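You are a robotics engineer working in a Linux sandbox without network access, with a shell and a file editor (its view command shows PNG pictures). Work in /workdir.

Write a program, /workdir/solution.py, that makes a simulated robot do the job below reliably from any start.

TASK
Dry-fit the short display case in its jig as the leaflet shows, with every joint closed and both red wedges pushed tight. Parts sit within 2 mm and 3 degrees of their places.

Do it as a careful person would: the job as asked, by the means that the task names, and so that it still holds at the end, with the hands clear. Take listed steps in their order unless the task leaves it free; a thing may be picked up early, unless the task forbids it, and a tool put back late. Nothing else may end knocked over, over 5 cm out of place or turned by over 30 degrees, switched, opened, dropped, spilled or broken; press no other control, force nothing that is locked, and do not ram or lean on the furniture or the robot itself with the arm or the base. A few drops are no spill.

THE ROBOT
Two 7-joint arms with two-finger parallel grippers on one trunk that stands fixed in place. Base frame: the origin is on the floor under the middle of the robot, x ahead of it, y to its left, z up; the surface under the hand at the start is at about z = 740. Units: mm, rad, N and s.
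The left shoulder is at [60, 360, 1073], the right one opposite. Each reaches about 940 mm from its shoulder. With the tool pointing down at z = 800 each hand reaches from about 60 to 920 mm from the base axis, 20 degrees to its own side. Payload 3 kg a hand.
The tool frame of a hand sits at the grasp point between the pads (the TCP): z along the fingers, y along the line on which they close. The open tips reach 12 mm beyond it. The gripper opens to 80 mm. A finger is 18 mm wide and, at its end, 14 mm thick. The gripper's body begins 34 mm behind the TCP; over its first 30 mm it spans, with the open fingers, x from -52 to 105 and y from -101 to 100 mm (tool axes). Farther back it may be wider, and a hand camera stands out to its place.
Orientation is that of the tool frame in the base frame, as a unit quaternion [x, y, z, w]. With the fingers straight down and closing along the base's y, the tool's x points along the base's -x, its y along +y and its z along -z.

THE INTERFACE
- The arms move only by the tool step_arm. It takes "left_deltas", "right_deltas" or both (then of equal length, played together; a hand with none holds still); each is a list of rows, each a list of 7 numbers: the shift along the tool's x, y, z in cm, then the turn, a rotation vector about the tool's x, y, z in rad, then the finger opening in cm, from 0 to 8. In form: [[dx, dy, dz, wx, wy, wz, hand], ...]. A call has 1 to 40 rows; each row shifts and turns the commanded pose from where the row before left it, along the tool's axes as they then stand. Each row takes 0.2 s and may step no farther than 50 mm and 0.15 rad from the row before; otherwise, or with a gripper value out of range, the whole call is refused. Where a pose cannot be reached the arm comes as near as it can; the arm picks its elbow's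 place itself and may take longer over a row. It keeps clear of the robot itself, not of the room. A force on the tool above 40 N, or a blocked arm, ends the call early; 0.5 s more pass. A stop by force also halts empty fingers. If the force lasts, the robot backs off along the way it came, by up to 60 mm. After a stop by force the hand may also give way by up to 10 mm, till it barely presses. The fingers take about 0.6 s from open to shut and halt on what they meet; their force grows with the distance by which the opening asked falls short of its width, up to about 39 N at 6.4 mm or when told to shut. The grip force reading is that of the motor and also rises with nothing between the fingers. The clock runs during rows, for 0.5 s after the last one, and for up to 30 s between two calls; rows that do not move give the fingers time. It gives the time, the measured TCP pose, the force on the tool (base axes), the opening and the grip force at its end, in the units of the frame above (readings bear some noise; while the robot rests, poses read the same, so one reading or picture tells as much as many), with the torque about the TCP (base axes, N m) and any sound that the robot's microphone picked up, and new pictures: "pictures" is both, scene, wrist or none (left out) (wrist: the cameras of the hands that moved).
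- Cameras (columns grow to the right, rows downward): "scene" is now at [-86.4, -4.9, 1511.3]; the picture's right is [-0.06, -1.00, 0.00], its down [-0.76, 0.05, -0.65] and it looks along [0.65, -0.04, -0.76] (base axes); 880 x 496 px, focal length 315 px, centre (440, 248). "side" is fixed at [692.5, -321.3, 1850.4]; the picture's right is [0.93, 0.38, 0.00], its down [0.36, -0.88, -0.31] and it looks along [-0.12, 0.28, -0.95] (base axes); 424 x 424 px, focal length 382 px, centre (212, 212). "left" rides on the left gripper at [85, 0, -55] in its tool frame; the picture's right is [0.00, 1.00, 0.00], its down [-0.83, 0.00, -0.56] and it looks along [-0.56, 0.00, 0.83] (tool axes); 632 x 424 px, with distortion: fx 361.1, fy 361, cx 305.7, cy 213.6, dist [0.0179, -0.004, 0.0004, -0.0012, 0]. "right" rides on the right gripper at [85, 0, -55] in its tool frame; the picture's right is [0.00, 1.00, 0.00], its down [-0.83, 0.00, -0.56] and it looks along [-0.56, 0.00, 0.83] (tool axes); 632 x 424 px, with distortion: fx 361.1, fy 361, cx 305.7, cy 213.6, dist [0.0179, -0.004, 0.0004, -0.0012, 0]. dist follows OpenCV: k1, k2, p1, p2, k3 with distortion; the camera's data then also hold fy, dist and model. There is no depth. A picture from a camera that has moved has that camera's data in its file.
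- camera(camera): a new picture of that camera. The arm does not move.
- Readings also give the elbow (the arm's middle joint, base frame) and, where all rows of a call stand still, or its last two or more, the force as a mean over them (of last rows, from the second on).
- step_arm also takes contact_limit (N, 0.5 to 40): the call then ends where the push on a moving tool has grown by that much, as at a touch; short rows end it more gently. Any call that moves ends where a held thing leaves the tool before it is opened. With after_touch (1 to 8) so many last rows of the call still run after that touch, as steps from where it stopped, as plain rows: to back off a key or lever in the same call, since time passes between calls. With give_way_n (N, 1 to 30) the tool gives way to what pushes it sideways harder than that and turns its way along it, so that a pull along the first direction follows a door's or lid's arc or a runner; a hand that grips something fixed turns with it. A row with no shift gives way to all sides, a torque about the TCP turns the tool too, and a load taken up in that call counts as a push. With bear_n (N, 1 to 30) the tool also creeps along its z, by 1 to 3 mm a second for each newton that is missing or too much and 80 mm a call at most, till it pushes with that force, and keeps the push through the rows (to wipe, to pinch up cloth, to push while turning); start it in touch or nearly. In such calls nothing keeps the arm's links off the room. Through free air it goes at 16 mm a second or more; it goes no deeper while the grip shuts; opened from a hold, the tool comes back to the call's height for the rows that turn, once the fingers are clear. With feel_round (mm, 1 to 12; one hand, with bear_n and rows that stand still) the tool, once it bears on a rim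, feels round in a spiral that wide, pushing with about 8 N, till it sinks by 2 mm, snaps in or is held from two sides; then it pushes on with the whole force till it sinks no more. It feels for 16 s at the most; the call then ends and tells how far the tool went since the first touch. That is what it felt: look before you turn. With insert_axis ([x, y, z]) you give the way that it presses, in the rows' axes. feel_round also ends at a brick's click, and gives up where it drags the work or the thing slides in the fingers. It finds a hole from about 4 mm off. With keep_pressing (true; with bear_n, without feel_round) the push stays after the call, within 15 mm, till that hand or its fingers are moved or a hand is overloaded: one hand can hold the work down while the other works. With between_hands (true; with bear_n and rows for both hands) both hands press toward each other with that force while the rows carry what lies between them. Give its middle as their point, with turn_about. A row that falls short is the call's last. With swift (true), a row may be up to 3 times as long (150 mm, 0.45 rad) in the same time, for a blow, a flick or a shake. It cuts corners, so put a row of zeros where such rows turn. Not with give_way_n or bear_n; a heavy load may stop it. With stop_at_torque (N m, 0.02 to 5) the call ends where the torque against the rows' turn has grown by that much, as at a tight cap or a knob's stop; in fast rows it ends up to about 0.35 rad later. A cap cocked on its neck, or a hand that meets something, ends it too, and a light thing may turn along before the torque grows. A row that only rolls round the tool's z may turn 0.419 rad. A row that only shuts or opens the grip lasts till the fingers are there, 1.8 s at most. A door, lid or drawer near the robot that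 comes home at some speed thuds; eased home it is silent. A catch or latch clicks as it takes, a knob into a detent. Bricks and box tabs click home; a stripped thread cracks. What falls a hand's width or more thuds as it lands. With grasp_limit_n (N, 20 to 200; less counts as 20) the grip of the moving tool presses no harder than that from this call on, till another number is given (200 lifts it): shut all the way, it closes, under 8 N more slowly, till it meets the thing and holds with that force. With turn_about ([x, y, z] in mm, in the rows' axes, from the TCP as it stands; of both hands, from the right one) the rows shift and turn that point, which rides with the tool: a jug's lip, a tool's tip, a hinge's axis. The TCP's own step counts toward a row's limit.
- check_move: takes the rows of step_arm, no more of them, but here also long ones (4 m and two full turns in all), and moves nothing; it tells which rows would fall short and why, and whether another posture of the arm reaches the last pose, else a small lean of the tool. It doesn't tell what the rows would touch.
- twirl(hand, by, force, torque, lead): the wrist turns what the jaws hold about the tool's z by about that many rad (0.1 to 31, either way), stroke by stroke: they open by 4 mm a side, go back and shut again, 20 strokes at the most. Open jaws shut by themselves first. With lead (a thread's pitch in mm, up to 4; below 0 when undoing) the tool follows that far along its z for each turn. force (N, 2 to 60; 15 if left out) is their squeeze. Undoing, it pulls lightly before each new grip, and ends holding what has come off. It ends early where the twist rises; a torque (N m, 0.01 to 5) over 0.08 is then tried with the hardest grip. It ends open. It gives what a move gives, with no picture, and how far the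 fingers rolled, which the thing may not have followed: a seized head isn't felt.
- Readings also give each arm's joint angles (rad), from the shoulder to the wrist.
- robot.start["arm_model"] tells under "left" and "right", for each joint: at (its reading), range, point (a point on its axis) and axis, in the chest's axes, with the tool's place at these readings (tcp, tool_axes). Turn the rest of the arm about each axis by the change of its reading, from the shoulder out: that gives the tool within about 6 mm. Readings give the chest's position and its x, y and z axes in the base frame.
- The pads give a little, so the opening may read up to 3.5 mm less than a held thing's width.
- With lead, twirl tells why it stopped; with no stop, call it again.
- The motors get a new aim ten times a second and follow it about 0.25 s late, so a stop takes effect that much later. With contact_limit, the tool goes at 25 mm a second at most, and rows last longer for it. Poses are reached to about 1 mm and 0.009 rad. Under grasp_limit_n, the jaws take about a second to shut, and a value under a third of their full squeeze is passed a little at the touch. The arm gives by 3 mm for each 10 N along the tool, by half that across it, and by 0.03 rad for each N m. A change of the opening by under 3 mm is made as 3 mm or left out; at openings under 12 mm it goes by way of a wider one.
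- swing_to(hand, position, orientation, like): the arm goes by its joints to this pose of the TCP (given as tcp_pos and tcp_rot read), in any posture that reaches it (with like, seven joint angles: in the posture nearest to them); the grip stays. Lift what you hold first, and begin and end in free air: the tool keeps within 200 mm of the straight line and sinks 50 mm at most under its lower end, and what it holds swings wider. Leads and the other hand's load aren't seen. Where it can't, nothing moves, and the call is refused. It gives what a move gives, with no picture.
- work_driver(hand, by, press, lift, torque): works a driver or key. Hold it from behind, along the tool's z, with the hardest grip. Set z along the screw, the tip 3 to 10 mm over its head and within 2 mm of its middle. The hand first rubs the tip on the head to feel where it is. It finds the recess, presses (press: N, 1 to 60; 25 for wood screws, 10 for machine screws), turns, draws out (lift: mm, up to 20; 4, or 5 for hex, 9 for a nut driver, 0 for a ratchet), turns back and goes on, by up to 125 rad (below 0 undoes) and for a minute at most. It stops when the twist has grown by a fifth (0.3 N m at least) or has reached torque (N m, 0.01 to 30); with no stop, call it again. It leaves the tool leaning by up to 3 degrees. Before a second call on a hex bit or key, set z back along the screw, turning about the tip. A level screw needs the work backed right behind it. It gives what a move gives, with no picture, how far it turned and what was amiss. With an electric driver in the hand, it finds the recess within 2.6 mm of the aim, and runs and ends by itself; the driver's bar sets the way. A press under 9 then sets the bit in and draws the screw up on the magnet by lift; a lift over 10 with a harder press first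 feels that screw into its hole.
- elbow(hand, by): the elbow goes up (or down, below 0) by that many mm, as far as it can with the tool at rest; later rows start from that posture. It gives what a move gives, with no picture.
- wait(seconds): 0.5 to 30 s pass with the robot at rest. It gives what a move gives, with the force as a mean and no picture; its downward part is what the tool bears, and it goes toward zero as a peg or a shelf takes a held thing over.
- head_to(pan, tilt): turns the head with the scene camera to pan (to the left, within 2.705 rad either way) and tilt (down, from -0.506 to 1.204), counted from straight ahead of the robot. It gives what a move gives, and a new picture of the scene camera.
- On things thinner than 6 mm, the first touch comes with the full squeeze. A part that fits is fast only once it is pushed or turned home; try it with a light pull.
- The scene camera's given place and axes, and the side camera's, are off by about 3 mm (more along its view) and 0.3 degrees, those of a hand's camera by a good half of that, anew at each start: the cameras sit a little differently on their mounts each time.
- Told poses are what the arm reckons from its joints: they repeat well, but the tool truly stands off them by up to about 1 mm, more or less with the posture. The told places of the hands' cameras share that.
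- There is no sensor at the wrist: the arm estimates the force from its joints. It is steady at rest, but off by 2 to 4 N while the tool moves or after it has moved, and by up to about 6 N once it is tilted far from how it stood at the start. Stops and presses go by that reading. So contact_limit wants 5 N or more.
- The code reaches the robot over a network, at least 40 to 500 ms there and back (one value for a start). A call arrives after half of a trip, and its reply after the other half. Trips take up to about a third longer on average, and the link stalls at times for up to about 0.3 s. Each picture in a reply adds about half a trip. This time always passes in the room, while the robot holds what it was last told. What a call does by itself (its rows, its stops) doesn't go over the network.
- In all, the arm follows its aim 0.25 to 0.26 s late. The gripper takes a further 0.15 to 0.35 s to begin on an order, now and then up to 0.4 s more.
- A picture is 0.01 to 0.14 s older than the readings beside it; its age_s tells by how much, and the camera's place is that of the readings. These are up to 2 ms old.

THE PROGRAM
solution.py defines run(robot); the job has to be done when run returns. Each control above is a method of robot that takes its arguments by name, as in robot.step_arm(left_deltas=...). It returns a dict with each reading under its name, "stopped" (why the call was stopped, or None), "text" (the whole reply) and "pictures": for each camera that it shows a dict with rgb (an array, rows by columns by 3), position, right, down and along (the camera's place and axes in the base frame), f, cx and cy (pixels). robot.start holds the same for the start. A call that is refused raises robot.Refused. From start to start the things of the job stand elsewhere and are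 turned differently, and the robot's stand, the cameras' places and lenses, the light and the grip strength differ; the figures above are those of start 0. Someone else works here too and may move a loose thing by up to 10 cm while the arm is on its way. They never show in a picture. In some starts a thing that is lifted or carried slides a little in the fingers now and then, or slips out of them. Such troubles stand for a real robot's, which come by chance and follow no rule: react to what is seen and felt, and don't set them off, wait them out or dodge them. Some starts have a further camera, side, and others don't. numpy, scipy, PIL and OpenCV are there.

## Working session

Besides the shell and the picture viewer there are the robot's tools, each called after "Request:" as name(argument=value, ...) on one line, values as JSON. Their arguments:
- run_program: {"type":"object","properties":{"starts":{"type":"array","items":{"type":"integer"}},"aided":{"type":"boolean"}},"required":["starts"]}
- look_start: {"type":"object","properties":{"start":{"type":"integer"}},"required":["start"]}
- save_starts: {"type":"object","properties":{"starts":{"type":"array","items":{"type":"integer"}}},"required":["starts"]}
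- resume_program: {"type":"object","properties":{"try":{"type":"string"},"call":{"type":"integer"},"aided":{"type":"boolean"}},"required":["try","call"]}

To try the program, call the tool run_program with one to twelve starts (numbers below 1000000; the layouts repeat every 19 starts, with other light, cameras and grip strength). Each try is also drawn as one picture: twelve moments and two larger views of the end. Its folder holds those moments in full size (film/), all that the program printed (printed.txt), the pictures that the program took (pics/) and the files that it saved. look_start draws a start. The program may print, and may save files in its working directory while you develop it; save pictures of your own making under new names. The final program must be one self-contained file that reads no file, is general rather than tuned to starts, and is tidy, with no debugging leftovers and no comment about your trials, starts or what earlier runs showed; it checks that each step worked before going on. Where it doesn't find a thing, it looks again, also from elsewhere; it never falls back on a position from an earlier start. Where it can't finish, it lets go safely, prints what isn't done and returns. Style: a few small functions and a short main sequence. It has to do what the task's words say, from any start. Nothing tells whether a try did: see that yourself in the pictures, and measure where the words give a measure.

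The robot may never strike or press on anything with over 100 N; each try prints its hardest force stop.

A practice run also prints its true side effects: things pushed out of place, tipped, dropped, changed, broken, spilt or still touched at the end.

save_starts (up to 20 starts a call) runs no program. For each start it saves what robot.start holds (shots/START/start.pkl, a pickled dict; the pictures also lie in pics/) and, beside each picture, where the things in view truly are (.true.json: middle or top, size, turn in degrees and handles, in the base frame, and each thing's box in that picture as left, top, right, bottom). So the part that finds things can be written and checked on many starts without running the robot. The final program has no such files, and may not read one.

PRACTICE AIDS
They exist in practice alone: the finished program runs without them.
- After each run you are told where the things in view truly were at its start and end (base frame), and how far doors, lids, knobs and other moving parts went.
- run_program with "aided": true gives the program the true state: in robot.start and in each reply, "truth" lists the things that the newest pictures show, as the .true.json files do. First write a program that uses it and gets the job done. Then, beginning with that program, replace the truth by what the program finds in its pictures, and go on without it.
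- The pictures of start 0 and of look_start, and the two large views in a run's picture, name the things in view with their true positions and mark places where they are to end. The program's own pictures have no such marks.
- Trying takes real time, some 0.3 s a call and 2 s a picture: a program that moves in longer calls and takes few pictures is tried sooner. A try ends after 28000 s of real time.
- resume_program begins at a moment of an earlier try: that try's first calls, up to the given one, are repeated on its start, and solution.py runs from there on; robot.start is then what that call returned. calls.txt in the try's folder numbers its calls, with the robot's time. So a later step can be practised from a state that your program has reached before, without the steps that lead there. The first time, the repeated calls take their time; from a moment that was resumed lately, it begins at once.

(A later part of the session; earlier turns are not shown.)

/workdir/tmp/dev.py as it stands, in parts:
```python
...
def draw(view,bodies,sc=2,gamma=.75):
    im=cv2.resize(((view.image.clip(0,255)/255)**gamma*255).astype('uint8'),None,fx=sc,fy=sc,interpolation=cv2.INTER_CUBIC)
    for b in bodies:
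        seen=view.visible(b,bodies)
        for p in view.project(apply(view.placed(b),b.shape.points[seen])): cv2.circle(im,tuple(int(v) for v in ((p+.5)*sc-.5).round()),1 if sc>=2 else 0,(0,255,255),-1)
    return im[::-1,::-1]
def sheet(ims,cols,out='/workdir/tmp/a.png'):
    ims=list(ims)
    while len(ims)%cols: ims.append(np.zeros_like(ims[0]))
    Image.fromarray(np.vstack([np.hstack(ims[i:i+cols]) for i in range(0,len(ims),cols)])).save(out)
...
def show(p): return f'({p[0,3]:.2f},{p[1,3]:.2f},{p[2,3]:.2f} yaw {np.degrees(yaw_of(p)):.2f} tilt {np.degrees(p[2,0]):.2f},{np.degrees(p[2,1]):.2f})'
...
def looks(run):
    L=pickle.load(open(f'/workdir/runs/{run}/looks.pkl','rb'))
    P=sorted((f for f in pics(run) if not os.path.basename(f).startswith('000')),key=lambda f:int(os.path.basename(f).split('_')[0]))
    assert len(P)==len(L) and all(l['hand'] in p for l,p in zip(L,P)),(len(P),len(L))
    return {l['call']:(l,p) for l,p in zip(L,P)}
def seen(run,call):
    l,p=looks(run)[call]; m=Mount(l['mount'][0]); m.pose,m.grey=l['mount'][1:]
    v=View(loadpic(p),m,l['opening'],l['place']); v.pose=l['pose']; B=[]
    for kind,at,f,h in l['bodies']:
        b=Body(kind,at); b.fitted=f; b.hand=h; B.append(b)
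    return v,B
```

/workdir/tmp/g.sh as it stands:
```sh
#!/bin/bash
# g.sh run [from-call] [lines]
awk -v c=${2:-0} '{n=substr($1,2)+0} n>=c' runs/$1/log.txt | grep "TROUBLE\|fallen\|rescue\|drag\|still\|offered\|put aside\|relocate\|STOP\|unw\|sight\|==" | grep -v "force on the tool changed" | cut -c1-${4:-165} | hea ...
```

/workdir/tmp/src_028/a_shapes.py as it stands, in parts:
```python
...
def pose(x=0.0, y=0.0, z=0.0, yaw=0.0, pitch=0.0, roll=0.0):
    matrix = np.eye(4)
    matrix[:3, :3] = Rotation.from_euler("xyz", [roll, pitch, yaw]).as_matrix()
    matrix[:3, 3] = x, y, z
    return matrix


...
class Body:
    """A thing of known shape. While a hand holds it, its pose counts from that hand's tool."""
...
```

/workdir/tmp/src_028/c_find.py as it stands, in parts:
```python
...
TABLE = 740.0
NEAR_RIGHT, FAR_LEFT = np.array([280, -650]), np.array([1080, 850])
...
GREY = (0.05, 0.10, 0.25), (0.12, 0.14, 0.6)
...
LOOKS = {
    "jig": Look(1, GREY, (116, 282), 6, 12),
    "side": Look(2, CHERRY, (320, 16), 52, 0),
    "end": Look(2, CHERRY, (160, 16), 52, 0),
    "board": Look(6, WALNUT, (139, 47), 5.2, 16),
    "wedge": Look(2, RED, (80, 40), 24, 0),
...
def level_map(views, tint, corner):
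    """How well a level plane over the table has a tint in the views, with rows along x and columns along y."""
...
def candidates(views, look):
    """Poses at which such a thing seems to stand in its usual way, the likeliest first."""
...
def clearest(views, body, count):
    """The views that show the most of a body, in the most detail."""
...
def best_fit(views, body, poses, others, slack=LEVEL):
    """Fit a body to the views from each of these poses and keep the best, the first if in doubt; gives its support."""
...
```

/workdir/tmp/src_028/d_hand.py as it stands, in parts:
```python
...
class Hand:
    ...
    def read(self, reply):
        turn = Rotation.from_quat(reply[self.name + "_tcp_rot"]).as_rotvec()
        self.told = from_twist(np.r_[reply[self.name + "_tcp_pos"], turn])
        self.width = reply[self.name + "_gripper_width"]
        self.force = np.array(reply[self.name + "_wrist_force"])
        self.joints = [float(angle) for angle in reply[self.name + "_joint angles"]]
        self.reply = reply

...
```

```bash
cd /workdir; echo 63; tail -22 runs/028_start63/log.txt | cut -c1-230; echo 65; head -12 runs/028_start65/log.txt | cut -c1-200;  tail -22 runs/028_start65/log.txt | cut -c1-230
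```

```text
63
c1012   lead True [ 0.12 -0.11 -0.23] 0.17 0.19 -0.21] [-0.1  0.8 -1.1]
c1013   lead True [0.63 0.33 3.67] 0.12 -0.27 -0.32] [-0.9  0.8  5.6]
c1015 rescue wedge face 1 -1
c1017 sight wedge right 72 (f1 x-33 z30 p26 t6 o36 yaw 16) (790.13,-187.55,762.56 yaw 104.38 tilt -3.68,-57.18) 0.83 moved [1.55 0.31 0.04 -0.02 -0.27 -0.01]
c1021   gripped 23.6 [0.4 2.9 1. ] [-0.53 -0.21 0.12 -0.05 0.09 -0.28]
c1025   offered 0.76 [1.51 0.75 2.42 1.60 -3.93 -0.23]
c1029   gripped 41.2 [ 2.6 -1.4 -0.7] [0.96 -0.32 0.09 0.07 -0.03 0.05]
c1031 put aside wedge (503.63,-151.89,740.00 yaw -177.07 tilt 0.00,0.00)
c1033   STOP left hand out of reach, approached as far as the arm can: row 24 (row 24: joint 1, 2 at its end (1 is at the s [-0.1 -1.9  0.2] [ 493.5 -126.2  848.5]
c1033 TROUBLE the left arm stopped on its way: out of reach [('wedge', '(526.00,-135.17,833.07 yaw 160.68 tilt -0.00,-6.81)', 41.2)]
c1033 put aside wedge (499.56,-160.04,740.00 yaw -169.35 tilt 0.00,0.00)
c1034   STOP left hand out of reach, approached as far as the arm can: row 3 (row 3: joint 1, 2 at its end (1 is at the sho [ 0.1 -1.9  0.3] [ 493.7 -126.1  848.6]
c1034 TROUBLE the left arm stopped on its way: out of reach [('wedge', '(526.20,-135.08,833.18 yaw 160.66 tilt -0.03,-6.82)', 41.2)]
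c1034 put aside wedge (499.77,-159.95,740.00 yaw -169.37 tilt 0.00,0.00)
c1035   STOP left hand out of reach, approached as far as the arm can: row 3 (row 3: joint 1, 2 at its end (1 is at the sho [ 0.  -1.8  0.5] [ 493.7 -126.1  848.6]
c1035 TROUBLE the left arm stopped on its way: out of reach [('wedge', '(526.20,-135.08,833.18 yaw 160.66 tilt -0.03,-6.82)', 41.2)]
c1035 put aside wedge (499.77,-159.95,740.00 yaw -169.37 tilt 0.00,0.00)
c1036   STOP left hand out of reach, approached as far as the arm can: row 3 (row 3: joint 1, 2 at its end (1 is at the sho [ 0.1 -2.   0.4] [ 493.7 -126.1  848.6]
c1036 TROUBLE the left arm stopped on its way: out of reach [('wedge', '(526.20,-135.08,833.18 yaw 160.66 tilt -0.03,-6.82)', 41.2)]
c1036 put aside wedge (499.77,-159.95,740.00 yaw -169.37 tilt 0.00,0.00)
c1037   STOP left hand out of reach, approached as far as the arm can: row 3 (row 3: joint 1, 2 at its end (1 is at the sho [ 0.1 -1.9  0.3] [ 493.7 -126.1  848.6]
c1037 GAVE UP
65
c26 TROUBLE the jig was not found []
c53 TROUBLE the jig was not found []
c93 calibrated 15 (490.02,110.14,752.11 yaw 0.07 tilt 0.01,-0.01) [np.float64(0.97), np.float64(0.98), np.float64(0.93), np.float64(0.93), np.float64(0.95), np.float64(0.92)]
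c93 == 0 the far side t = 205.3
c95 sight side left 41 (f0 x-72 z50 p0 t0 o26 yaw -89) (644.43,88.20,740.36 yaw -88.92 tilt -0.06,0.03) 0.93 moved [-0.64 0.06 -0.05 0.02 0.08 0.03]
c99   gripped 16.0 [-0.7  0.   1.5] [-0.03 -0.05 -0.16 -0.13 -0.06 -0.06]
c102 anchor [-0.17 0.03 -0.43 0.01 -0.01 0.00]
c102   gauge 0.98 [-0.38 -0.08 0.17 -0.01 -0.00 0.06] (-72.29,-0.14,50.42 yaw 0.06 tilt 0.06,-0.01)
c103   lead True [-0.51 -0.32  0.02] -0.09 -0.19 -0.05] [0.8 0.9 0.3]
c104   lead True [ 0.09 -0.42  3.22] -0.09 -0.19 -0.05] [-0.3  1.3  6. ]
c105   lead True [-0.31  0.08  0.3 ] -0.09 -0.19 -0.05] [1.1 0.2 1.2]
c106   lead True [-1.59 -0.3   0.1 ] -0.17 -0.11 -0.05] [-2.   0.4 -1.1]
c391   lead True [-0.6   0.23  0.15] -0.17 -0.02 -0.04] [ 0.  -0.4 -0.4]
c392   lead True [0.1  0.68 0.25] -0.17 -0.02 -0.04] [-0.1 -0.2 -0.3]
c396   measured board (-16.42,-71.14,5.87 yaw 0.22 tilt 0.07,-0.18) 1.0
c396 anchor [0.15 -0.33 0.55 -0.01 -0.00 0.05]
c400   push board 0 True -16.42 -> 1.37 of 3.5 [-5.5  1.8  1.9] left
c402   measured board (1.20,-70.87,5.84 yaw -0.23 tilt 0.11,-0.17) 0.98
c402 anchor [0.55 -0.38 0.61 -0.02 0.00 0.04]
c402 == 7 the boards t = 1015.6
c402 drag board left (397.26,328.52,739.55 yaw -179.22 tilt -0.26,-0.11) [-16.    -0.22   0.  ] (397.18,328.49,757.25 yaw -89.23 tilt -0.11,0.26)
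c405   dragged [-13.98  -0.59   0.25] [ 6.  -0.9 15.4]
c407   STOP left hand out of reach, approached as far as the arm can: row 1 (row 1: the arm would meet the robot's body; s [-0.1 -0.2 -0.3] [382.5 328.2 817.1]
c407 TROUBLE the left arm stopped on its way: out of reach []
c408   STOP left hand out of reach, approached as far as the arm can: row 1 (row 1: the arm would meet the robot's body; s [ 0.1 -0.2 -0.3] [382.5 328.2 817.1]
c408 TROUBLE the left arm stopped on its way: out of reach []
c409   STOP left hand out of reach, approached as far as the arm can: row 1 (row 1: the arm would meet the robot's body; s [ 0.  -0.2 -0.4] [382.5 328.2 817.1]
c409 TROUBLE the left arm stopped on its way: out of reach []
c410   STOP left hand out of reach, approached as far as the arm can: row 1 (row 1: the arm would meet the robot's body; s [-0.1 -0.2 -0.3] [382.5 328.2 817.1]
c410 TROUBLE the left arm stopped on its way: out of reach []
c411   STOP left hand out of reach, approached as far as the arm can: row 1 (row 1: the arm would meet the robot's body; s [ 0.  -0.1 -0.3] [382.5 328.2 817.1]
c411 TROUBLE the left arm stopped on its way: out of reach []
c412   STOP left hand out of reach, approached as far as the arm can: row 1 (row 1: the arm would meet the robot's body; s [-0.1 -0.1 -0.4] [382.5 328.2 817.1]
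c412 GAVE UP
```

View /workdir/runs/028_start65/film.png

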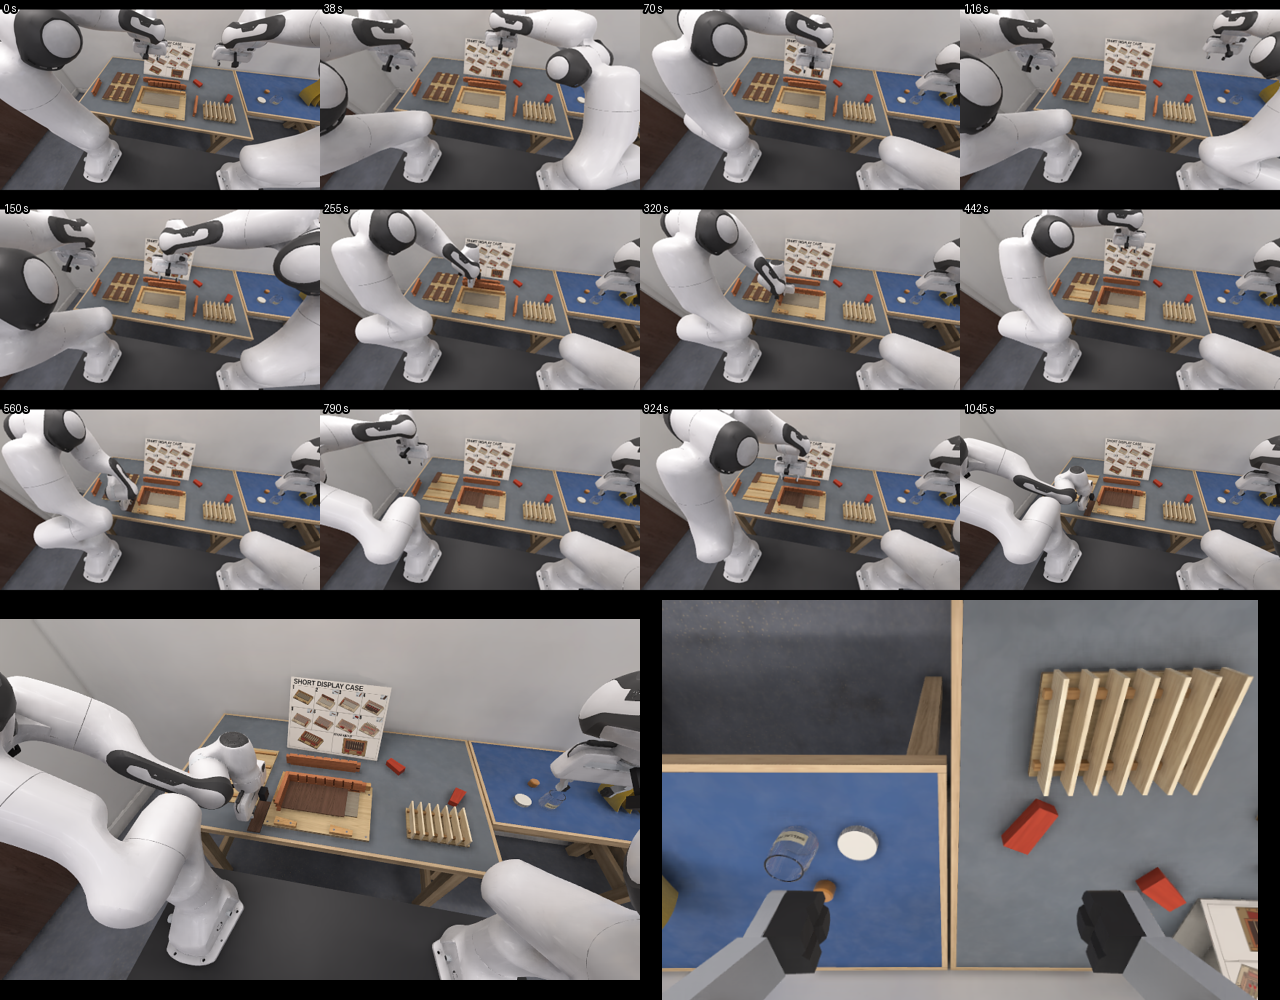

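```bash
cd /workdir; sed -n 400,408p runs/028_start65/calls.txt | cut -c1-260; cat runs/028_start65/printed.txt | head -5; tmp/g.sh 028_start65 280 30; echo 64;  grep "TROUBLE\|fallen\|rescue\|drag \|still\|put aside\|out of reach\|unw\|reloc" runs/028_start64/log.txt | cut -c1-175 | head -50
```

```text
400 1013.0 s step_arm
401 1015.6 s step_arm
402 1015.9 s camera
403 1029.3 s step_arm
404 1031.6 s step_arm
405 1035.6 s step_arm
406 1038.9 s step_arm
407 1040.4 s step_arm
408 1041.3 s step_arm
Trouble: the jig was not found.
Trouble: the jig was not found.
Trouble: dropped on purpose.
Trouble: dropped on purpose.
Trouble: the left arm stopped on its way: out of reach.
c300 == 5 the boards t = 759.7
c302 sight board left 30 (f0 x-64 z14 p0 t0 o58 yaw 1) (494.34,541.37,755.12 yaw 0.56 tilt -0.04,-0.02) 0.98 moved [-0.06 0.54 -0.40 0.00 0.06 0.01]
c308 TROUBLE dropped on purpose [('board', '(472.25,84.46,815.32 yaw 0.11 tilt -0.04,0.11)', 52.4)]
c338   still there? board False (472.25,84.46,815.32 yaw 0.11 tilt -0.04,0.11) 0.37 11.5
c352   fallen board (472.97,111.56,763.52 yaw 179.91 tilt -0.19,0.63) 0.89
c356 == 4 the boards t = 924.3
c356 == 5 the boards t = 924.3
c358 sight board left 26 (f0 x-64 z14 p0 t-0 o58 yaw -0) (473.40,111.69,763.61 yaw 179.89 tilt -0.22,0.63) 0.98 moved [-0.44 -0.12 0.09 0.00 0.03 -0.02]
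c379 == 6 the boards t = 966.3
c381 sight board left 31 (f0 x-64 z14 p0 t0 o58 yaw 0) (669.95,542.83,755.65 yaw 0.50 tilt 0.00,-0.03) 0.96 moved [0.64 -0.08 -0.11 -0.00 -0.03 -0.08]
c402 == 7 the boards t = 1015.6
c402 drag board left (397.26,328.52,739.55 yaw -179.22 tilt -0.26,-0.11) [-16.    -0.22   0.  ] (397.18,328.49,757.25 yaw -89.23 tilt -0.11,0.26)
c405   dragged [-13.98  -0.59   0.25] [ 6.  -0.9 15.4]
c407   STOP left hand out of reach, approached as far as the arm can: row 1 (row 1: the arm would meet the robot's body; s [-0.1 -0.2 -0.3] [382.5 328.2 817.1]
c407 TROUBLE the left arm stopped on its way: out of reach []
c408   STOP left hand out of reach, approached as far as the arm can: row 1 (row 1: the arm would meet the robot's body; s [ 0.1 -0.2 -0.3] [382.5 328.2 817.1]
c408 TROUBLE the left arm stopped on its way: out of reach []
c409   STOP left hand out of reach, approached as far as the arm can: row 1 (row 1: the arm would meet the robot's body; s [ 0.  -0.2 -0.4] [382.5 328.2 817.1]
c409 TROUBLE the left arm stopped on its way: out of reach []
c410   STOP left hand out of reach, approached as far as the arm can: row 1 (row 1: the arm would meet the robot's body; s [-0.1 -0.2 -0.3] [382.5 328.2 817.1]
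c410 TROUBLE the left arm stopped on its way: out of reach []
c411   STOP left hand out of reach, approached as far as the arm can: row 1 (row 1: the arm would meet the robot's body; s [ 0.  -0.1 -0.3] [382.5 328.2 817.1]
c411 TROUBLE the left arm stopped on its way: out of reach []
c412   STOP left hand out of reach, approached as far as the arm can: row 1 (row 1: the arm would meet the robot's body; s [-0.1 -0.1 -0.4] [382.5 328.2 817.1]
64
c239 TROUBLE dropped on purpose [('end', '(480.36,-103.13,816.06 yaw 164.13 tilt -0.05,-0.03)', 20.9)]
c266   still there? end False (480.36,-103.13,816.06 yaw 164.13 tilt -0.05,-0.03) 0.18 12.9
c266   still there? wedge False (633.12,-169.55,740.49 yaw 28.39 tilt -0.00,0.02) 0.92 2.9
c278   fallen end (580.89,-176.53,751.66 yaw -83.06 tilt -2.37,57.11) 0.95
c282 rescue divider face 0 0
c290 put aside divider (359.40,-347.05,740.00 yaw 96.88 tilt 0.00,0.00)
c296 rescue end face 3 1
c313 put aside end (629.75,-17.02,740.00 yaw -90.03 tilt 0.00,0.00)
c329 TROUBLE dropped on purpose [('end', '(546.80,-23.87,816.87 yaw -112.33 tilt -0.29,-0.32)', 20.9)]
c361   still there? side False (689.76,67.64,741.52 yaw 93.07 tilt -0.00,-0.22) 0.3 10.7
c361   still there? wedge False (633.12,-169.55,740.49 yaw 28.39 tilt -0.00,0.02) 0.98 2.9
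c361   still there? end False (546.80,-23.87,816.87 yaw -112.33 tilt -0.29,-0.32) 0.18 8.2
c369   fallen side (688.18,68.79,747.79 yaw 90.00 tilt -0.14,49.76) 0.83
c370   unwind left [ 1.97  0.75 -2.52  2.61  0.44  1.22 -0.85]
c371   unwound [-0.14 -0.63 -0.29  2.62 -0.19  1.14 -0.3 ] [ 379.8  519.1 1080.6] None
c379   fallen end (650.71,-19.23,747.38 yaw 91.53 tilt -0.13,50.47) 0.88
c383 drag side right (688.18,68.79,747.79 yaw 90.00 tilt -0.14,49.76) [  8.06 -13.82   0.  ] (696.04,132.91,778.35 yaw -179.75 tilt -41.84,0.14)
c396   still there? side False (695.74,55.89,747.79 yaw 90.00 tilt -0.14,49.76) 0.75 9.5
c402   fallen side (692.55,62.79,748.48 yaw 90.06 tilt -0.05,52.51) 0.96
c402 drag end left (650.71,-19.23,747.38 yaw 91.53 tilt -0.13,50.47) [-31.98  -0.99   0.  ] (666.14,-18.67,781.38 yaw -178.23 tilt -11.00,0.13)
c415   unwind right [-2.52  1.02  2.26  2.57 -0.73  1.42  0.18]
c416   unwound [-0.19 -0.62 -0.25  2.62 -0.16  1.13 -0.32] [ 380.  -519.9 1080.1] None
c422   still there? end False (618.67,-19.85,747.38 yaw 91.53 tilt -0.13,50.47) 0.32 16.3
c431   fallen end (647.71,-19.36,747.83 yaw 89.79 tilt -0.15,53.34) 0.95
c431 drag side right (692.55,62.79,748.48 yaw 90.06 tilt -0.05,52.51) [13.83  8.04  0.  ] (703.73,126.85,778.09 yaw -179.82 tilt -37.41,0.05)
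c438   still there? side False (705.72,70.54,748.48 yaw 90.06 tilt -0.05,52.51) 0.3 20.6
c447   fallen side (695.02,65.78,748.35 yaw 89.02 tilt -0.10,56.20) 0.94
c447 drag end left (647.71,-19.36,747.83 yaw 89.79 tilt -0.15,53.34) [-32.   -0.1   0. ] (669.82,-19.20,781.98 yaw 0.18 tilt -12.85,-0.15)
c460   unwind right [-2.54  1.    2.26  2.57 -0.72  1.41  0.17]
c461   unwound [-0.19 -0.63 -0.25  2.63 -0.16  1.13 -0.33] [ 379.4 -519.7 1080.9] None
c467   still there? end False (616.29,-19.56,747.83 yaw 89.79 tilt -0.15,53.34) 0.3 13.8
c476   fallen end (644.38,-19.16,747.85 yaw 89.14 tilt -0.12,54.09) 0.92
c476 drag end left (644.38,-19.16,747.85 yaw 89.14 tilt -0.12,54.09) [ -0.29 -32.     0.  ] (662.17,-19.26,775.78 yaw 179.49 tilt -18.89,0.12)
c490   still there? end False (643.91,-51.00,747.85 yaw 89.14 tilt -0.12,54.09) 0.9 11.5
c490 rescue end face 3 0
c498 put aside end (722.12,386.65,748.00 yaw 179.50 tilt 0.00,57.30)
c504 drag side right (695.02,65.78,748.35 yaw 89.02 tilt -0.10,56.20) [-27.58  48.74   0.  ] (708.99,65.71,775.29 yaw 179.51 tilt -40.92,0.10)
c516   still there? side False (667.33,114.87,748.35 yaw 89.02 tilt -0.10,56.20) 0.07 20.0
c524   fallen side (691.85,65.11,748.09 yaw 82.93 tilt -0.15,57.28) 0.95
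c524 rescue end face 3 -1
c540 put aside end (628.91,18.72,740.00 yaw -89.76 tilt 0.00,0.00)
c547 TROUBLE no end can be brought to its place []
c577   still there? wedge False (633.12,-169.55,740.49 yaw 28.39 tilt -0.00,0.02) 0.97 2.8
c581 TROUBLE the side can be neither gripped nor drawn out []
c613   still there? wedge False (633.12,-169.55,740.49 yaw 28.39 tilt -0.00,0.02) 0.94 2.9
c617 TROUBLE the side can be neither gripped nor drawn out []
```

```bash
cd /workdir; cat > tmp/t32.py <<'E'
exec(open('/workdir/tmp/dev.py').read())
run='028_start65'; L=looks(run); C=list(L)
ims=[]
for k in range(3):
    V=[seen(run,c)[0] for c in C[12*k:12*k+12]]
    for part in (V[:6],V[6:]):
        g=np.median(np.concatenate([v.image[v.free][::7] for v in part]),0)
        for v in part: v.mount.grey=g
        print('grey',g)
    for at in list(candidates(V,LOOKS['jig']))[:3]:
        b=Body('jig',at); near=clearest(V,b,4)
        s1=best_fit(near,b,[at@pose(0,0,0,t) for t in (0,np.pi)],[]); p1=show(b.pose)
        s2=best_fit(near,b,[at@pose(x,y,0,t) for x in (0,-5,5) for y in (0,-5,5) for t in (0,np.pi)],[])
        print(k,show(at),round(s1,2),p1,round(s2,2),show(b.pose))
    if k==0:
        like=level_map(V,GREY,np.r_[NEAR_RIGHT,TABLE+18]); cv2.imwrite('/workdir/tmp/b.png',(like*255).astype('uint8')[::-1,::-1])
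        b=Body('jig',pose(490,110,752)); ims=[draw(v,[b],1) for v in clearest(V,b,4)]
sheet(ims,2)
E
python tmp/t32.py
```

```text
grey [122.76 123.03 120.43]
grey [118.96 121.08 126.91]
0 (490.00,110.00,752.00 yaw -0.00 tilt 0.00,0.00) 0.63 (489.25,110.07,752.16 yaw 0.01 tilt 0.05,0.33) 0.68 (488.67,110.06,752.07 yaw -0.03 tilt -0.09,0.13)
0 (1022.00,-494.00,752.00 yaw -0.00 tilt 0.00,0.00) 0.13 (1021.31,-494.00,751.99 yaw 179.81 tilt 0.10,-0.00) 0.14 (1021.30,-499.24,751.98 yaw 179.80 tilt 0.12,0.00)
0 (1034.00,-314.00,752.00 yaw -0.00 tilt 0.00,0.00) 0.17 (1032.72,-313.23,752.00 yaw 179.93 tilt 0.09,-0.05) 0.18 (1032.48,-313.33,752.11 yaw -180.00 tilt 0.12,-0.06)
grey [124.6  122.03 118.88]
grey [115.9  118.17 124.51]
1 (490.00,110.00,752.00 yaw -0.00 tilt 0.00,0.00) 0.7 (489.50,110.31,753.14 yaw 0.04 tilt 0.06,0.52) 0.7 (489.50,110.31,753.14 yaw 0.04 tilt 0.06,0.52)
1 (1026.00,-506.00,752.00 yaw -3.00 tilt -0.00,0.00) 0.08 (1024.80,-508.37,752.01 yaw 176.81 tilt -0.01,-0.01) 0.14 (1033.20,-501.16,752.00 yaw 178.24 tilt 0.04,0.02)
1 (1028.00,-340.00,752.00 yaw 3.00 tilt 0.00,0.00) 0.13 (1029.25,-339.32,751.97 yaw -176.91 tilt 0.01,-0.02) 0.13 (1029.25,-339.32,751.97 yaw -176.91 tilt 0.01,-0.02)
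grey [127.38 124.78 122.38]
grey [119.77 121.33 125.41]
2 (490.00,110.00,752.00 yaw -0.00 tilt 0.00,0.00) 0.72 (489.72,111.10,750.53 yaw 0.03 tilt -0.15,0.13) 0.75 (489.87,111.99,749.71 yaw 0.04 tilt 0.11,0.12)
2 (1028.00,-448.00,752.00 yaw -0.00 tilt 0.00,0.00) 0.16 (1030.62,-447.34,752.05 yaw 179.86 tilt 0.01,0.00) 0.16 (1030.59,-440.76,752.02 yaw 179.81 tilt 0.01,0.01)
2 (1030.00,-216.00,752.00 yaw -0.00 tilt 0.00,0.00) 0.19 (1030.75,-216.37,752.12 yaw -179.91 tilt 0.01,-0.05) 0.22 (1028.71,-210.65,751.72 yaw -0.40 tilt -0.01,-0.06)
```

```bash
cd /workdir; ls; ls src tmp | head -100; wc -l src/*.py; cat mk.sh
```

```text
lib0.py
mk.sh
pics
runs
shots
solution.py
src
start0
tmp
src:
a_shapes.py
b_vision.py
c_find.py
c_hunt.py
d_hand.py
e_plan.py
f_bench.py
g_steps.py
x_dev.py
x_drag.py
x_hand.py
x_survey.py
x_test.py

tmp:
a.png
b.png
bundle.py
c.png
cases.py
col.py
d.png
dev.py
e.png
e1.py
e2.py
e3.py
ed.py
exp1.py
fake.py
fit.pkl
g.sh
geo.py
h2.py
ik.py
meas.py
mont.py
o1.txt
o2.txt
ov0.png
ov1.png
pl.py
plan_draw.py
src_020
src_022
src_024
src_026
src_028
t1.py
t10.py
t11.py
t12.py
t13.py
t14.py
t15.py
t16.py
t17.py
t18.py
t19.py
t2.py
t20.py
t21.py
t22.py
t23.py
t24.py
t25.py
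t26.py
t27.py
t28.py
t29.py
t3.py
t30.py
t31.py
t32.py
t4.py
t5.py
t6.py
t7.py
t8.py
t9.py
w1.png
w12.png
w14.png
w15.png
w16.png
w17.png
w2.png
w3.png
w5.png
w6.png
w7.png
w9.png
world0.pkl
world1.pkl
world10.pkl
world11.pkl
world12.pkl
world13.pkl
world14.pkl
  180 src/a_shapes.py
  165 src/b_vision.py
  175 src/c_find.py
  166 src/c_hunt.py
  129 src/d_hand.py
  246 src/e_plan.py
  450 src/f_bench.py
  294 src/g_steps.py
   60 src/x_dev.py
   25 src/x_drag.py
   32 src/x_hand.py
   13 src/x_survey.py
   34 src/x_test.py
 1969 total
#!/bin/bash
# dev build: mk.sh [python lines to append]
cd /workdir
cat src/[a-g]_*.py src/x_dev.py > solution.py
for l in "$@"; do echo "$l" >> solution.py; done
python -m pyflakes solution.py 2>/dev/null; python -c "import solution"
```

```bash
cd /workdir; cat src/a_shapes.py src/b_vision.py
```

```text
"""Dry-fit the short display case in its jig, in the order of the leaflet.

Lengths are in mm, angles in rad, and poses are 4 x 4 matrices in the base frame. Every part has
its length along its own x, is gripped across its y, and has its origin in the middle of its foot.
"""
from collections import Counter, defaultdict, namedtuple
from contextlib import suppress
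from copy import copy
from functools import lru_cache
from itertools import cycle, islice, permutations, product

import cv2
import numpy as np
from scipy import ndimage
from scipy.spatial.transform import Rotation

inv = np.linalg.inv
norm = np.linalg.norm
QUARTER = np.pi / 2


class Trouble(Exception):
    """A step did not work out."""


# ---------------------------------------------------------------- poses and solids

def pose(x=0.0, y=0.0, z=0.0, yaw=0.0, pitch=0.0, roll=0.0):
    matrix = np.eye(4)
    matrix[:3, :3] = Rotation.from_euler("xyz", [roll, pitch, yaw]).as_matrix()
    matrix[:3, 3] = x, y, z
    return matrix


def from_twist(twist):
    matrix = pose(*twist[:3])
    matrix[:3, :3] = Rotation.from_rotvec(twist[3:]).as_matrix()
    return matrix


def to_twist(matrix):
    return np.r_[matrix[:3, 3], Rotation.from_matrix(matrix[:3, :3]).as_rotvec()]


def apply(matrix, points):
    return points @ matrix[:3, :3].T + matrix[:3, 3]


def yaw_of(matrix):
    return np.arctan2(-matrix[0, 1], matrix[1, 1])


def wrap(angle):
    return (angle + np.pi) % (2 * np.pi) - np.pi


FACES = np.array([(0, 3, 2, 1), (4, 5, 6, 7), (0, 1, 5, 4), (1, 2, 6, 5), (2, 3, 7, 6), (3, 0, 4, 7)])
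EDGES = [(0, 1), (1, 2), (2, 3), (3, 0), (4, 5), (5, 6), (6, 7), (7, 4), (0, 4), (1, 5), (2, 6), (3, 7)]
QUADRANTS = np.float32([(-1, -1), (-1, 1), (1, -1), (1, 1)])


def prism(outline, low, high, order=(0, 1, 2)):
    """The eight corners of a four-sided prism; order deals its coordinates out to x, y and z."""
    return np.array([[*corner, level] for level in (low, high) for corner in outline], float)[:, order]


def box(x0, x1, y0, y1, z0, z1):
    return prism([(x0, y0), (x1, y0), (x1, y1), (x0, y1)], z0, z1)


def planes(solids):
    """Outward normals and offsets of the faces of convex solids."""
    corners = solids[:, FACES]
    normals = np.cross(corners[:, :, 2] - corners[:, :, 0], corners[:, :, 3] - corners[:, :, 1])
    normals /= norm(normals, axis=-1, keepdims=True)
    middles = corners.mean(2)
    normals *= np.sign(((middles - solids.mean(1)[:, None]) * normals).sum(-1))[..., None]
    return normals, (normals * middles).sum(-1)


def clearance(points, solids):
    """For each point, about how far it lies outside the nearest solid."""
    normals, offsets = planes(solids)
    return (np.tensordot(points, normals, (1, 2)) - offsets).max(-1).min(-1)


def hidden(points, eye, solids):
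    """Which points the solids hide from the eye."""
    normals, offsets = planes(solids)
    start = (np.tensordot(points, normals, (1, 2)) - offsets + 0.15).astype(np.float32)
    end = (normals @ eye - offsets + 0.15).astype(np.float32)
    crossing = start / np.where(start == end, 1e-6, start - end)
    enters = np.where(start > 0, np.where(end > 0, 2, crossing), 0).max(-1)
    leaves = np.where((start <= 0) & (end > 0), crossing, 1).min(-1)
    return (enters < leaves).any(-1)


class Shape:
    """A rigid shape made of convex solids, with points and directions sampled along its edges."""

    def __init__(self, solids, spacing=1.2):
        self.solids = np.array(solids)
        self.low, self.high = self.solids.min((0, 1)), self.solids.max((0, 1))
        self.middle = (self.low + self.high) / 2
        points, directions = [], []
        for solid in self.solids:
            for a, b in EDGES:
                span = solid[b] - solid[a]
                count = max(2, int(norm(span) / spacing))
                points += [solid[a] + span * (k + 0.5) / count for k in range(count)]
                directions += [span / norm(span)] * count
        points, directions = np.array(points), np.array(directions)
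        u = np.cross(directions, np.where(abs(directions[:, 2:]) > 0.7, [1, 0, 0], [0, 0, 1]))
        v = np.cross(directions, u)
        filled = sum(clearance(points + 0.15 * (a * u + b * v), self.solids) < 0
                     for a in (-1, 1) for b in (-1, 1))
        self.points, self.directions = points[filled % 2 == 1], directions[filled % 2 == 1]


# ---------------------------------------------------------------- the kit

HOUSINGS = 36.0 * np.arange(-3, 4)


def jig_solids():
    """Plate, far fence, left fence, pad and wedge blocks; the origin is under the case's middle."""
    blocks = [prism([(-141.8, y - 39.8), (-122.2, y - 39.8), (-111.3, y + 39.8), (-141.8, y + 39.8)], 0, 13.7)
              for y in (110, -90)]
    return [box(-144.8, 99.2, -189.9, 189.9, -12, 0), box(80.6, 98.3, -179.8, 179.8, 0, 27.6),
            box(-49.6, 80.6, 160.6, 178.5, 0, 27.6), box(-57.8, 57.8, -140.7, 140.7, 0, 6)] + blocks


def side_solids():
    """A side, with its groove and its housings toward -y."""
    walls = np.r_[-144, np.add.outer(HOUSINGS, [-3.1, 3.1]).ravel(), 144].reshape(-1, 2)
    tails = [(-144, -160, 7.2, 4.8, 24.0, 21.5), (-144, -160, 30.4, 27.9, 47.0, 44.5),
             (144, 160, 7.2, 4.8, 47.0, 44.5)]
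    return ([box(-144, 144, -1.6, 8, 0, 52), box(-144, 144, -8, 0, 0, 5.5)]
            + [box(a, b, -8, 0, 12, 52) for a, b in walls]
            + [prism([(root, a), (tip, b), (tip, c), (root, d)], -8, 8, (0, 2, 1))
               for root, tip, a, b, c, d in tails])


def end_solids():
    """An end piece, with its inner face, where the pins are widest, toward -y."""
    pins = [(0, 0, 4.5, 6.9), (22, 24.5, 27.5, 30), (45.1, 47.5, 52, 52)]
    return [box(-64, 64, -8, 8, 0, 52)] + [
        prism([(-8, a), (8, b), (8, c), (-8, d)], x0, x1, (2, 0, 1))
        for x0, x1 in ((-80, -64), (64, 80)) for a, b, c, d in pins]


SHAPES = {
    "jig": Shape(jig_solids(), 1.6),
    "side": Shape(side_solids()),
    "end": Shape(end_solids()),
    "board": Shape([box(-69.5, 69.5, -23.7, 23.7, 0.3, 5.2)]),
    "wedge": Shape([prism([(-39.9, -9.7), (39.9, -20.7), (39.9, 20.9), (-39.9, 20.9)], 0, 23.9)]),
    "divider": Shape([box(-69.45, 69.45, -2.87, 2.87, 0, 39.8)]),
    "board rack": Shape([box(-160, 160, -108, 108, 0, 6)]
                        + [box(x - 5, x + 5, -105, 105, 6, 15) for x in (-131, -44, 44, 131)], 2),
    "divider rack": Shape([box(-65, 65, -106, 106, 0, 9)] + [box(x - 5, x + 5, -103, 103, 9, 20) for x in (-47, 47)], 2),
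    "leaflet": Shape([prism([(0, 6), (2, 6), (143, 273), (141, 273)], -210, 210, (0, 2, 1))], 2),
}
REVERSIBLE = ("board", "divider")

# In how many ways, end for end or upside down, a part can fill the same box and look different.
FLIPS = {"side": 4, "end": 2, "board": 1, "wedge": 4, "divider": 1}


class Body:
    """A thing of known shape. While a hand holds it, its pose counts from that hand's tool."""

    def __init__(self, kind, at, foreseen=False):
        self.kind, self.shape, self.pose = kind, SHAPES[kind], at
        self.hand = self.way = self.tight = None
        self.fitted, self.foreseen = False, foreseen

    def solids(self):
        return apply(self.pose, self.shape.solids)


# ---------------------------------------------------------------- pictures

def camera_pose(picture):
    axes = np.column_stack([picture["right"], picture["down"], picture["along"]])
    return from_twist(np.r_[picture["position"], Rotation.from_matrix(axes).as_rotvec()])


def finger_solids(opening):
    """Both fingers in the tool frame."""
    half = opening / 2
    return np.array([solid * [1, side, 1] for side in (-1, 1) for solid in (
        box(-9.5, 9.5, half, half + 14.5, -8, 12),
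        prism([(half + 1, -8), (half + 16, -5), (half + 28, -36), (half + 1, -36)], -11, 11, (2, 0, 1)))])


class Mount:
    """The pose of a hand's camera in the tool frame, as told and as found, and how it renders grey."""

    def __init__(self, told):
        self.told, self.pose = told, told.copy()
        self.grey = None


class View:
    """One picture of a hand's camera, with the pose that the tool had."""

    def __init__(self, picture, mount, opening, place):
        self.told = camera_pose(picture) @ inv(mount.told)
        self.told[:3, 3] = place
        self.pose = self.told.copy()
        self.mount = mount
        self.lens = np.array([[picture["f"], 0, picture["cx"]], [0, picture.get("fy", picture["f"]), picture["cy"]],
                              [0, 0, 1]])
        rgb = np.asarray(picture["rgb"], np.float32)
        source = cv2.initUndistortRectifyMap(self.lens, np.array(picture.get("dist", [0.0] * 5)), None, self.lens,
                                             rgb.shape[1::-1], cv2.CV_32FC1)
        self.image = cv2.remap(cv2.GaussianBlur(rgb, (0, 0), 0.6), *source, cv2.INTER_CUBIC)
        self.free = (ndimage.binary_erosion(self.image.max(-1) > 0, iterations=5)
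                     & ~self.covered(apply(inv(mount.pose), finger_solids(opening)), 4))

    def camera(self):
        return self.pose @ self.mount.pose

    def project(self, points):
        """Pixels of points given in the camera's frame."""
        return points[..., :2] / np.maximum(points[..., 2:], 1) * self.lens.diagonal()[:2] + self.lens[:2, 2]

    def covered(self, solids, rim):
        """The pixels that solids, given in the camera's frame, cover together with a rim."""
        mask = np.zeros(self.image.shape[:2], np.uint8)
        for solid in solids:
            if solid[:, 2].min() > 20:
                cv2.fillConvexPoly(mask, cv2.convexHull(self.project(solid).round().astype(np.int32)), 1)
        return cv2.dilate(mask, np.ones((2 * rim + 1,) * 2, np.uint8)) > 0

    def shows(self, pixels):
        column, row = np.clip(pixels.round(), 0, np.array(self.free.shape[::-1]) - 1).astype(int).T
        return self.free[row, column]

    @staticmethod
    def sample(pixels, image):
        flat = pixels.reshape(len(pixels), -1, 2).astype(np.float32)
        values = cv2.remap(image, flat, None, cv2.INTER_CUBIC, borderMode=cv2.BORDER_REPLICATE)
        return values.reshape(*pixels.shape[:-1], -1)

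    def placed(self, body):
        """The pose of a body in the camera's frame."""
        return inv(self.mount.pose if body.hand else self.camera()) @ body.pose

    def visible(self, body, bodies):
        """The numbers of a body's edge points that the picture shows; fewer of them where it is far."""
        local = apply(self.placed(body), body.shape.points)
        stride = (local[:, 2] / 60).round().clip(1, 4)
        seen = np.flatnonzero((np.arange(len(local)) % stride == 0) & (local[:, 2] > 20)
                              & self.shows(self.project(local)))
        for other in bodies:
            solids = apply(self.placed(other), other.shape.solids)
            outline, pixels = self.project(solids.reshape(-1, 3)), self.project(local[seen])
            behind = ((pixels > outline.min(0)) & (pixels < outline.max(0))).all(1) | (solids[..., 2].min() < 20)
            if behind.any():
                behind[behind] = hidden(local[seen[behind]], np.zeros(3), solids)
                seen = seen[~behind]
        return seen

    def edges(self, body, seen, reach):
        """For the seen edge points: the way across them, how far off the picture's edge is, and how strong.

        The offset counts in pixels, or in steps of 0.45 mm where the body is so near that these are longer.
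        """
        at = self.placed(body)
        points = apply(at, body.shape.points[seen])
        pixels = self.project(points)
        along = self.project(points + body.shape.directions[seen] @ at[:3, :3].T) - pixels
        along /= np.maximum(norm(along, axis=1, keepdims=True), 1e-6)
        across = along[:, ::-1] * [1, -1] * np.maximum(0.45 * self.lens[0, 0] / points[:, 2:], 1)
        steps = np.arange(-reach - 1, reach + 1.01, 0.5)
        strips = (pixels[:, None, None] + steps[:, None, None] * across[:, None, None]
                  + np.arange(-2, 3)[:, None] * along[:, None, None])
        profile = np.log(self.sample(strips, self.image).mean(2).clip(0) + 25)
        slope = norm(profile[:, 2:] - profile[:, :-2], axis=-1)
        before, here, after = slope[:, :-2], slope[:, 1:-1], slope[:, 2:]
        merit = ((here >= before) & (here >= after)) * np.minimum(here, 0.15)
        best = np.arange(len(points)), (merit * np.exp(-0.5 * (steps[2:-2] / reach) ** 2)).argmax(1)
        bend = np.minimum(before[best] - 2 * here[best] + after[best], -1e-6)
        offset = steps[2:-2][best[1]] + np.clip(0.25 * (before[best] - after[best]) / bend, -0.25, 0.25)
        return across / (across ** 2).sum(1, keepdims=True).clip(1), offset, merit[best] / 0.15


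def edge_terms(view, body, seen, reach):
    """Weighted pixel errors of a body's edges, and how they change with each pose they rest on."""
    across, offset, strength = view.edges(body, seen, reach)
    weight = np.sqrt(0.5 * strength * (strength > 0.3) / (1 + (3 * offset / reach) ** 2) ** 2)
    local = apply(view.placed(body), body.shape.points[seen])
    depth = local[:, 2:]
    pull = np.c_[across, -(across * local[:, :2]).sum(1, keepdims=True) / depth] * view.lens[0, 0] / depth
    chain = {body: (inv(view.placed(body)), 1), view.mount: (np.eye(4), -1)}
    if not body.hand:
        chain[view] = (view.mount.pose, -1)
    slopes = {}
    for owner, (frame, sign) in chain.items():
        force = pull @ frame[:3, :3].T
        slopes[owner] = sign * weight[:, None] * np.c_[force, np.cross(apply(frame, local), force)]
    return weight * offset, slopes


def fit(views, used, bodies, slack, reaches, expected=()):
    """Move the poses named in slack till the used bodies lie on the edges seen.

    Each has its spread round where it is at first, or round the pose that expected gives for it.
    """
    owners = list(slack)
    first = [dict(expected).get(owner, owner.pose) for owner in owners]
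    firmness = 1 / np.concatenate([slack[owner] for owner in owners]) ** 2
    for stage, reach in enumerate(reaches):
        if stage % 3 == 0:
            pairs = [(view, body, view.visible(body, bodies)) for view in views for body in used]
        moved = np.concatenate([to_twist(inv(at) @ owner.pose) for at, owner in zip(first, owners)])
        normal, right = np.diag(firmness), -firmness * moved
        for view, body, seen in pairs:
            if len(seen) > 3:
                errors, slopes = edge_terms(view, body, seen, reach)
                rows = np.hstack([slopes.get(owner, np.zeros((len(errors), 6))) for owner in owners])
                normal, right = normal + rows.T @ rows, right + rows.T @ errors
        for owner, step in zip(owners, np.linalg.solve(normal, right).reshape(-1, 6)):
            owner.pose = owner.pose @ from_twist(step)


def spread(xy, z, tilt, yaw):
    return np.array([xy, xy, z, tilt, tilt, yaw])


def matches(views, body, bodies):
    """For each edge point of a body that a view should show: whether it does."""
    hits = [np.zeros(0, bool)]
    for view in views:
        seen = view.visible(body, bodies)
        if len(seen):
            _, offset, strength = view.edges(body, seen, 2)
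            hits.append((abs(offset) < 1) & (strength > 0.3))
    return np.concatenate(hits)


def support(hits):
    return hits.mean() if len(hits) > 15 else 0.0
```

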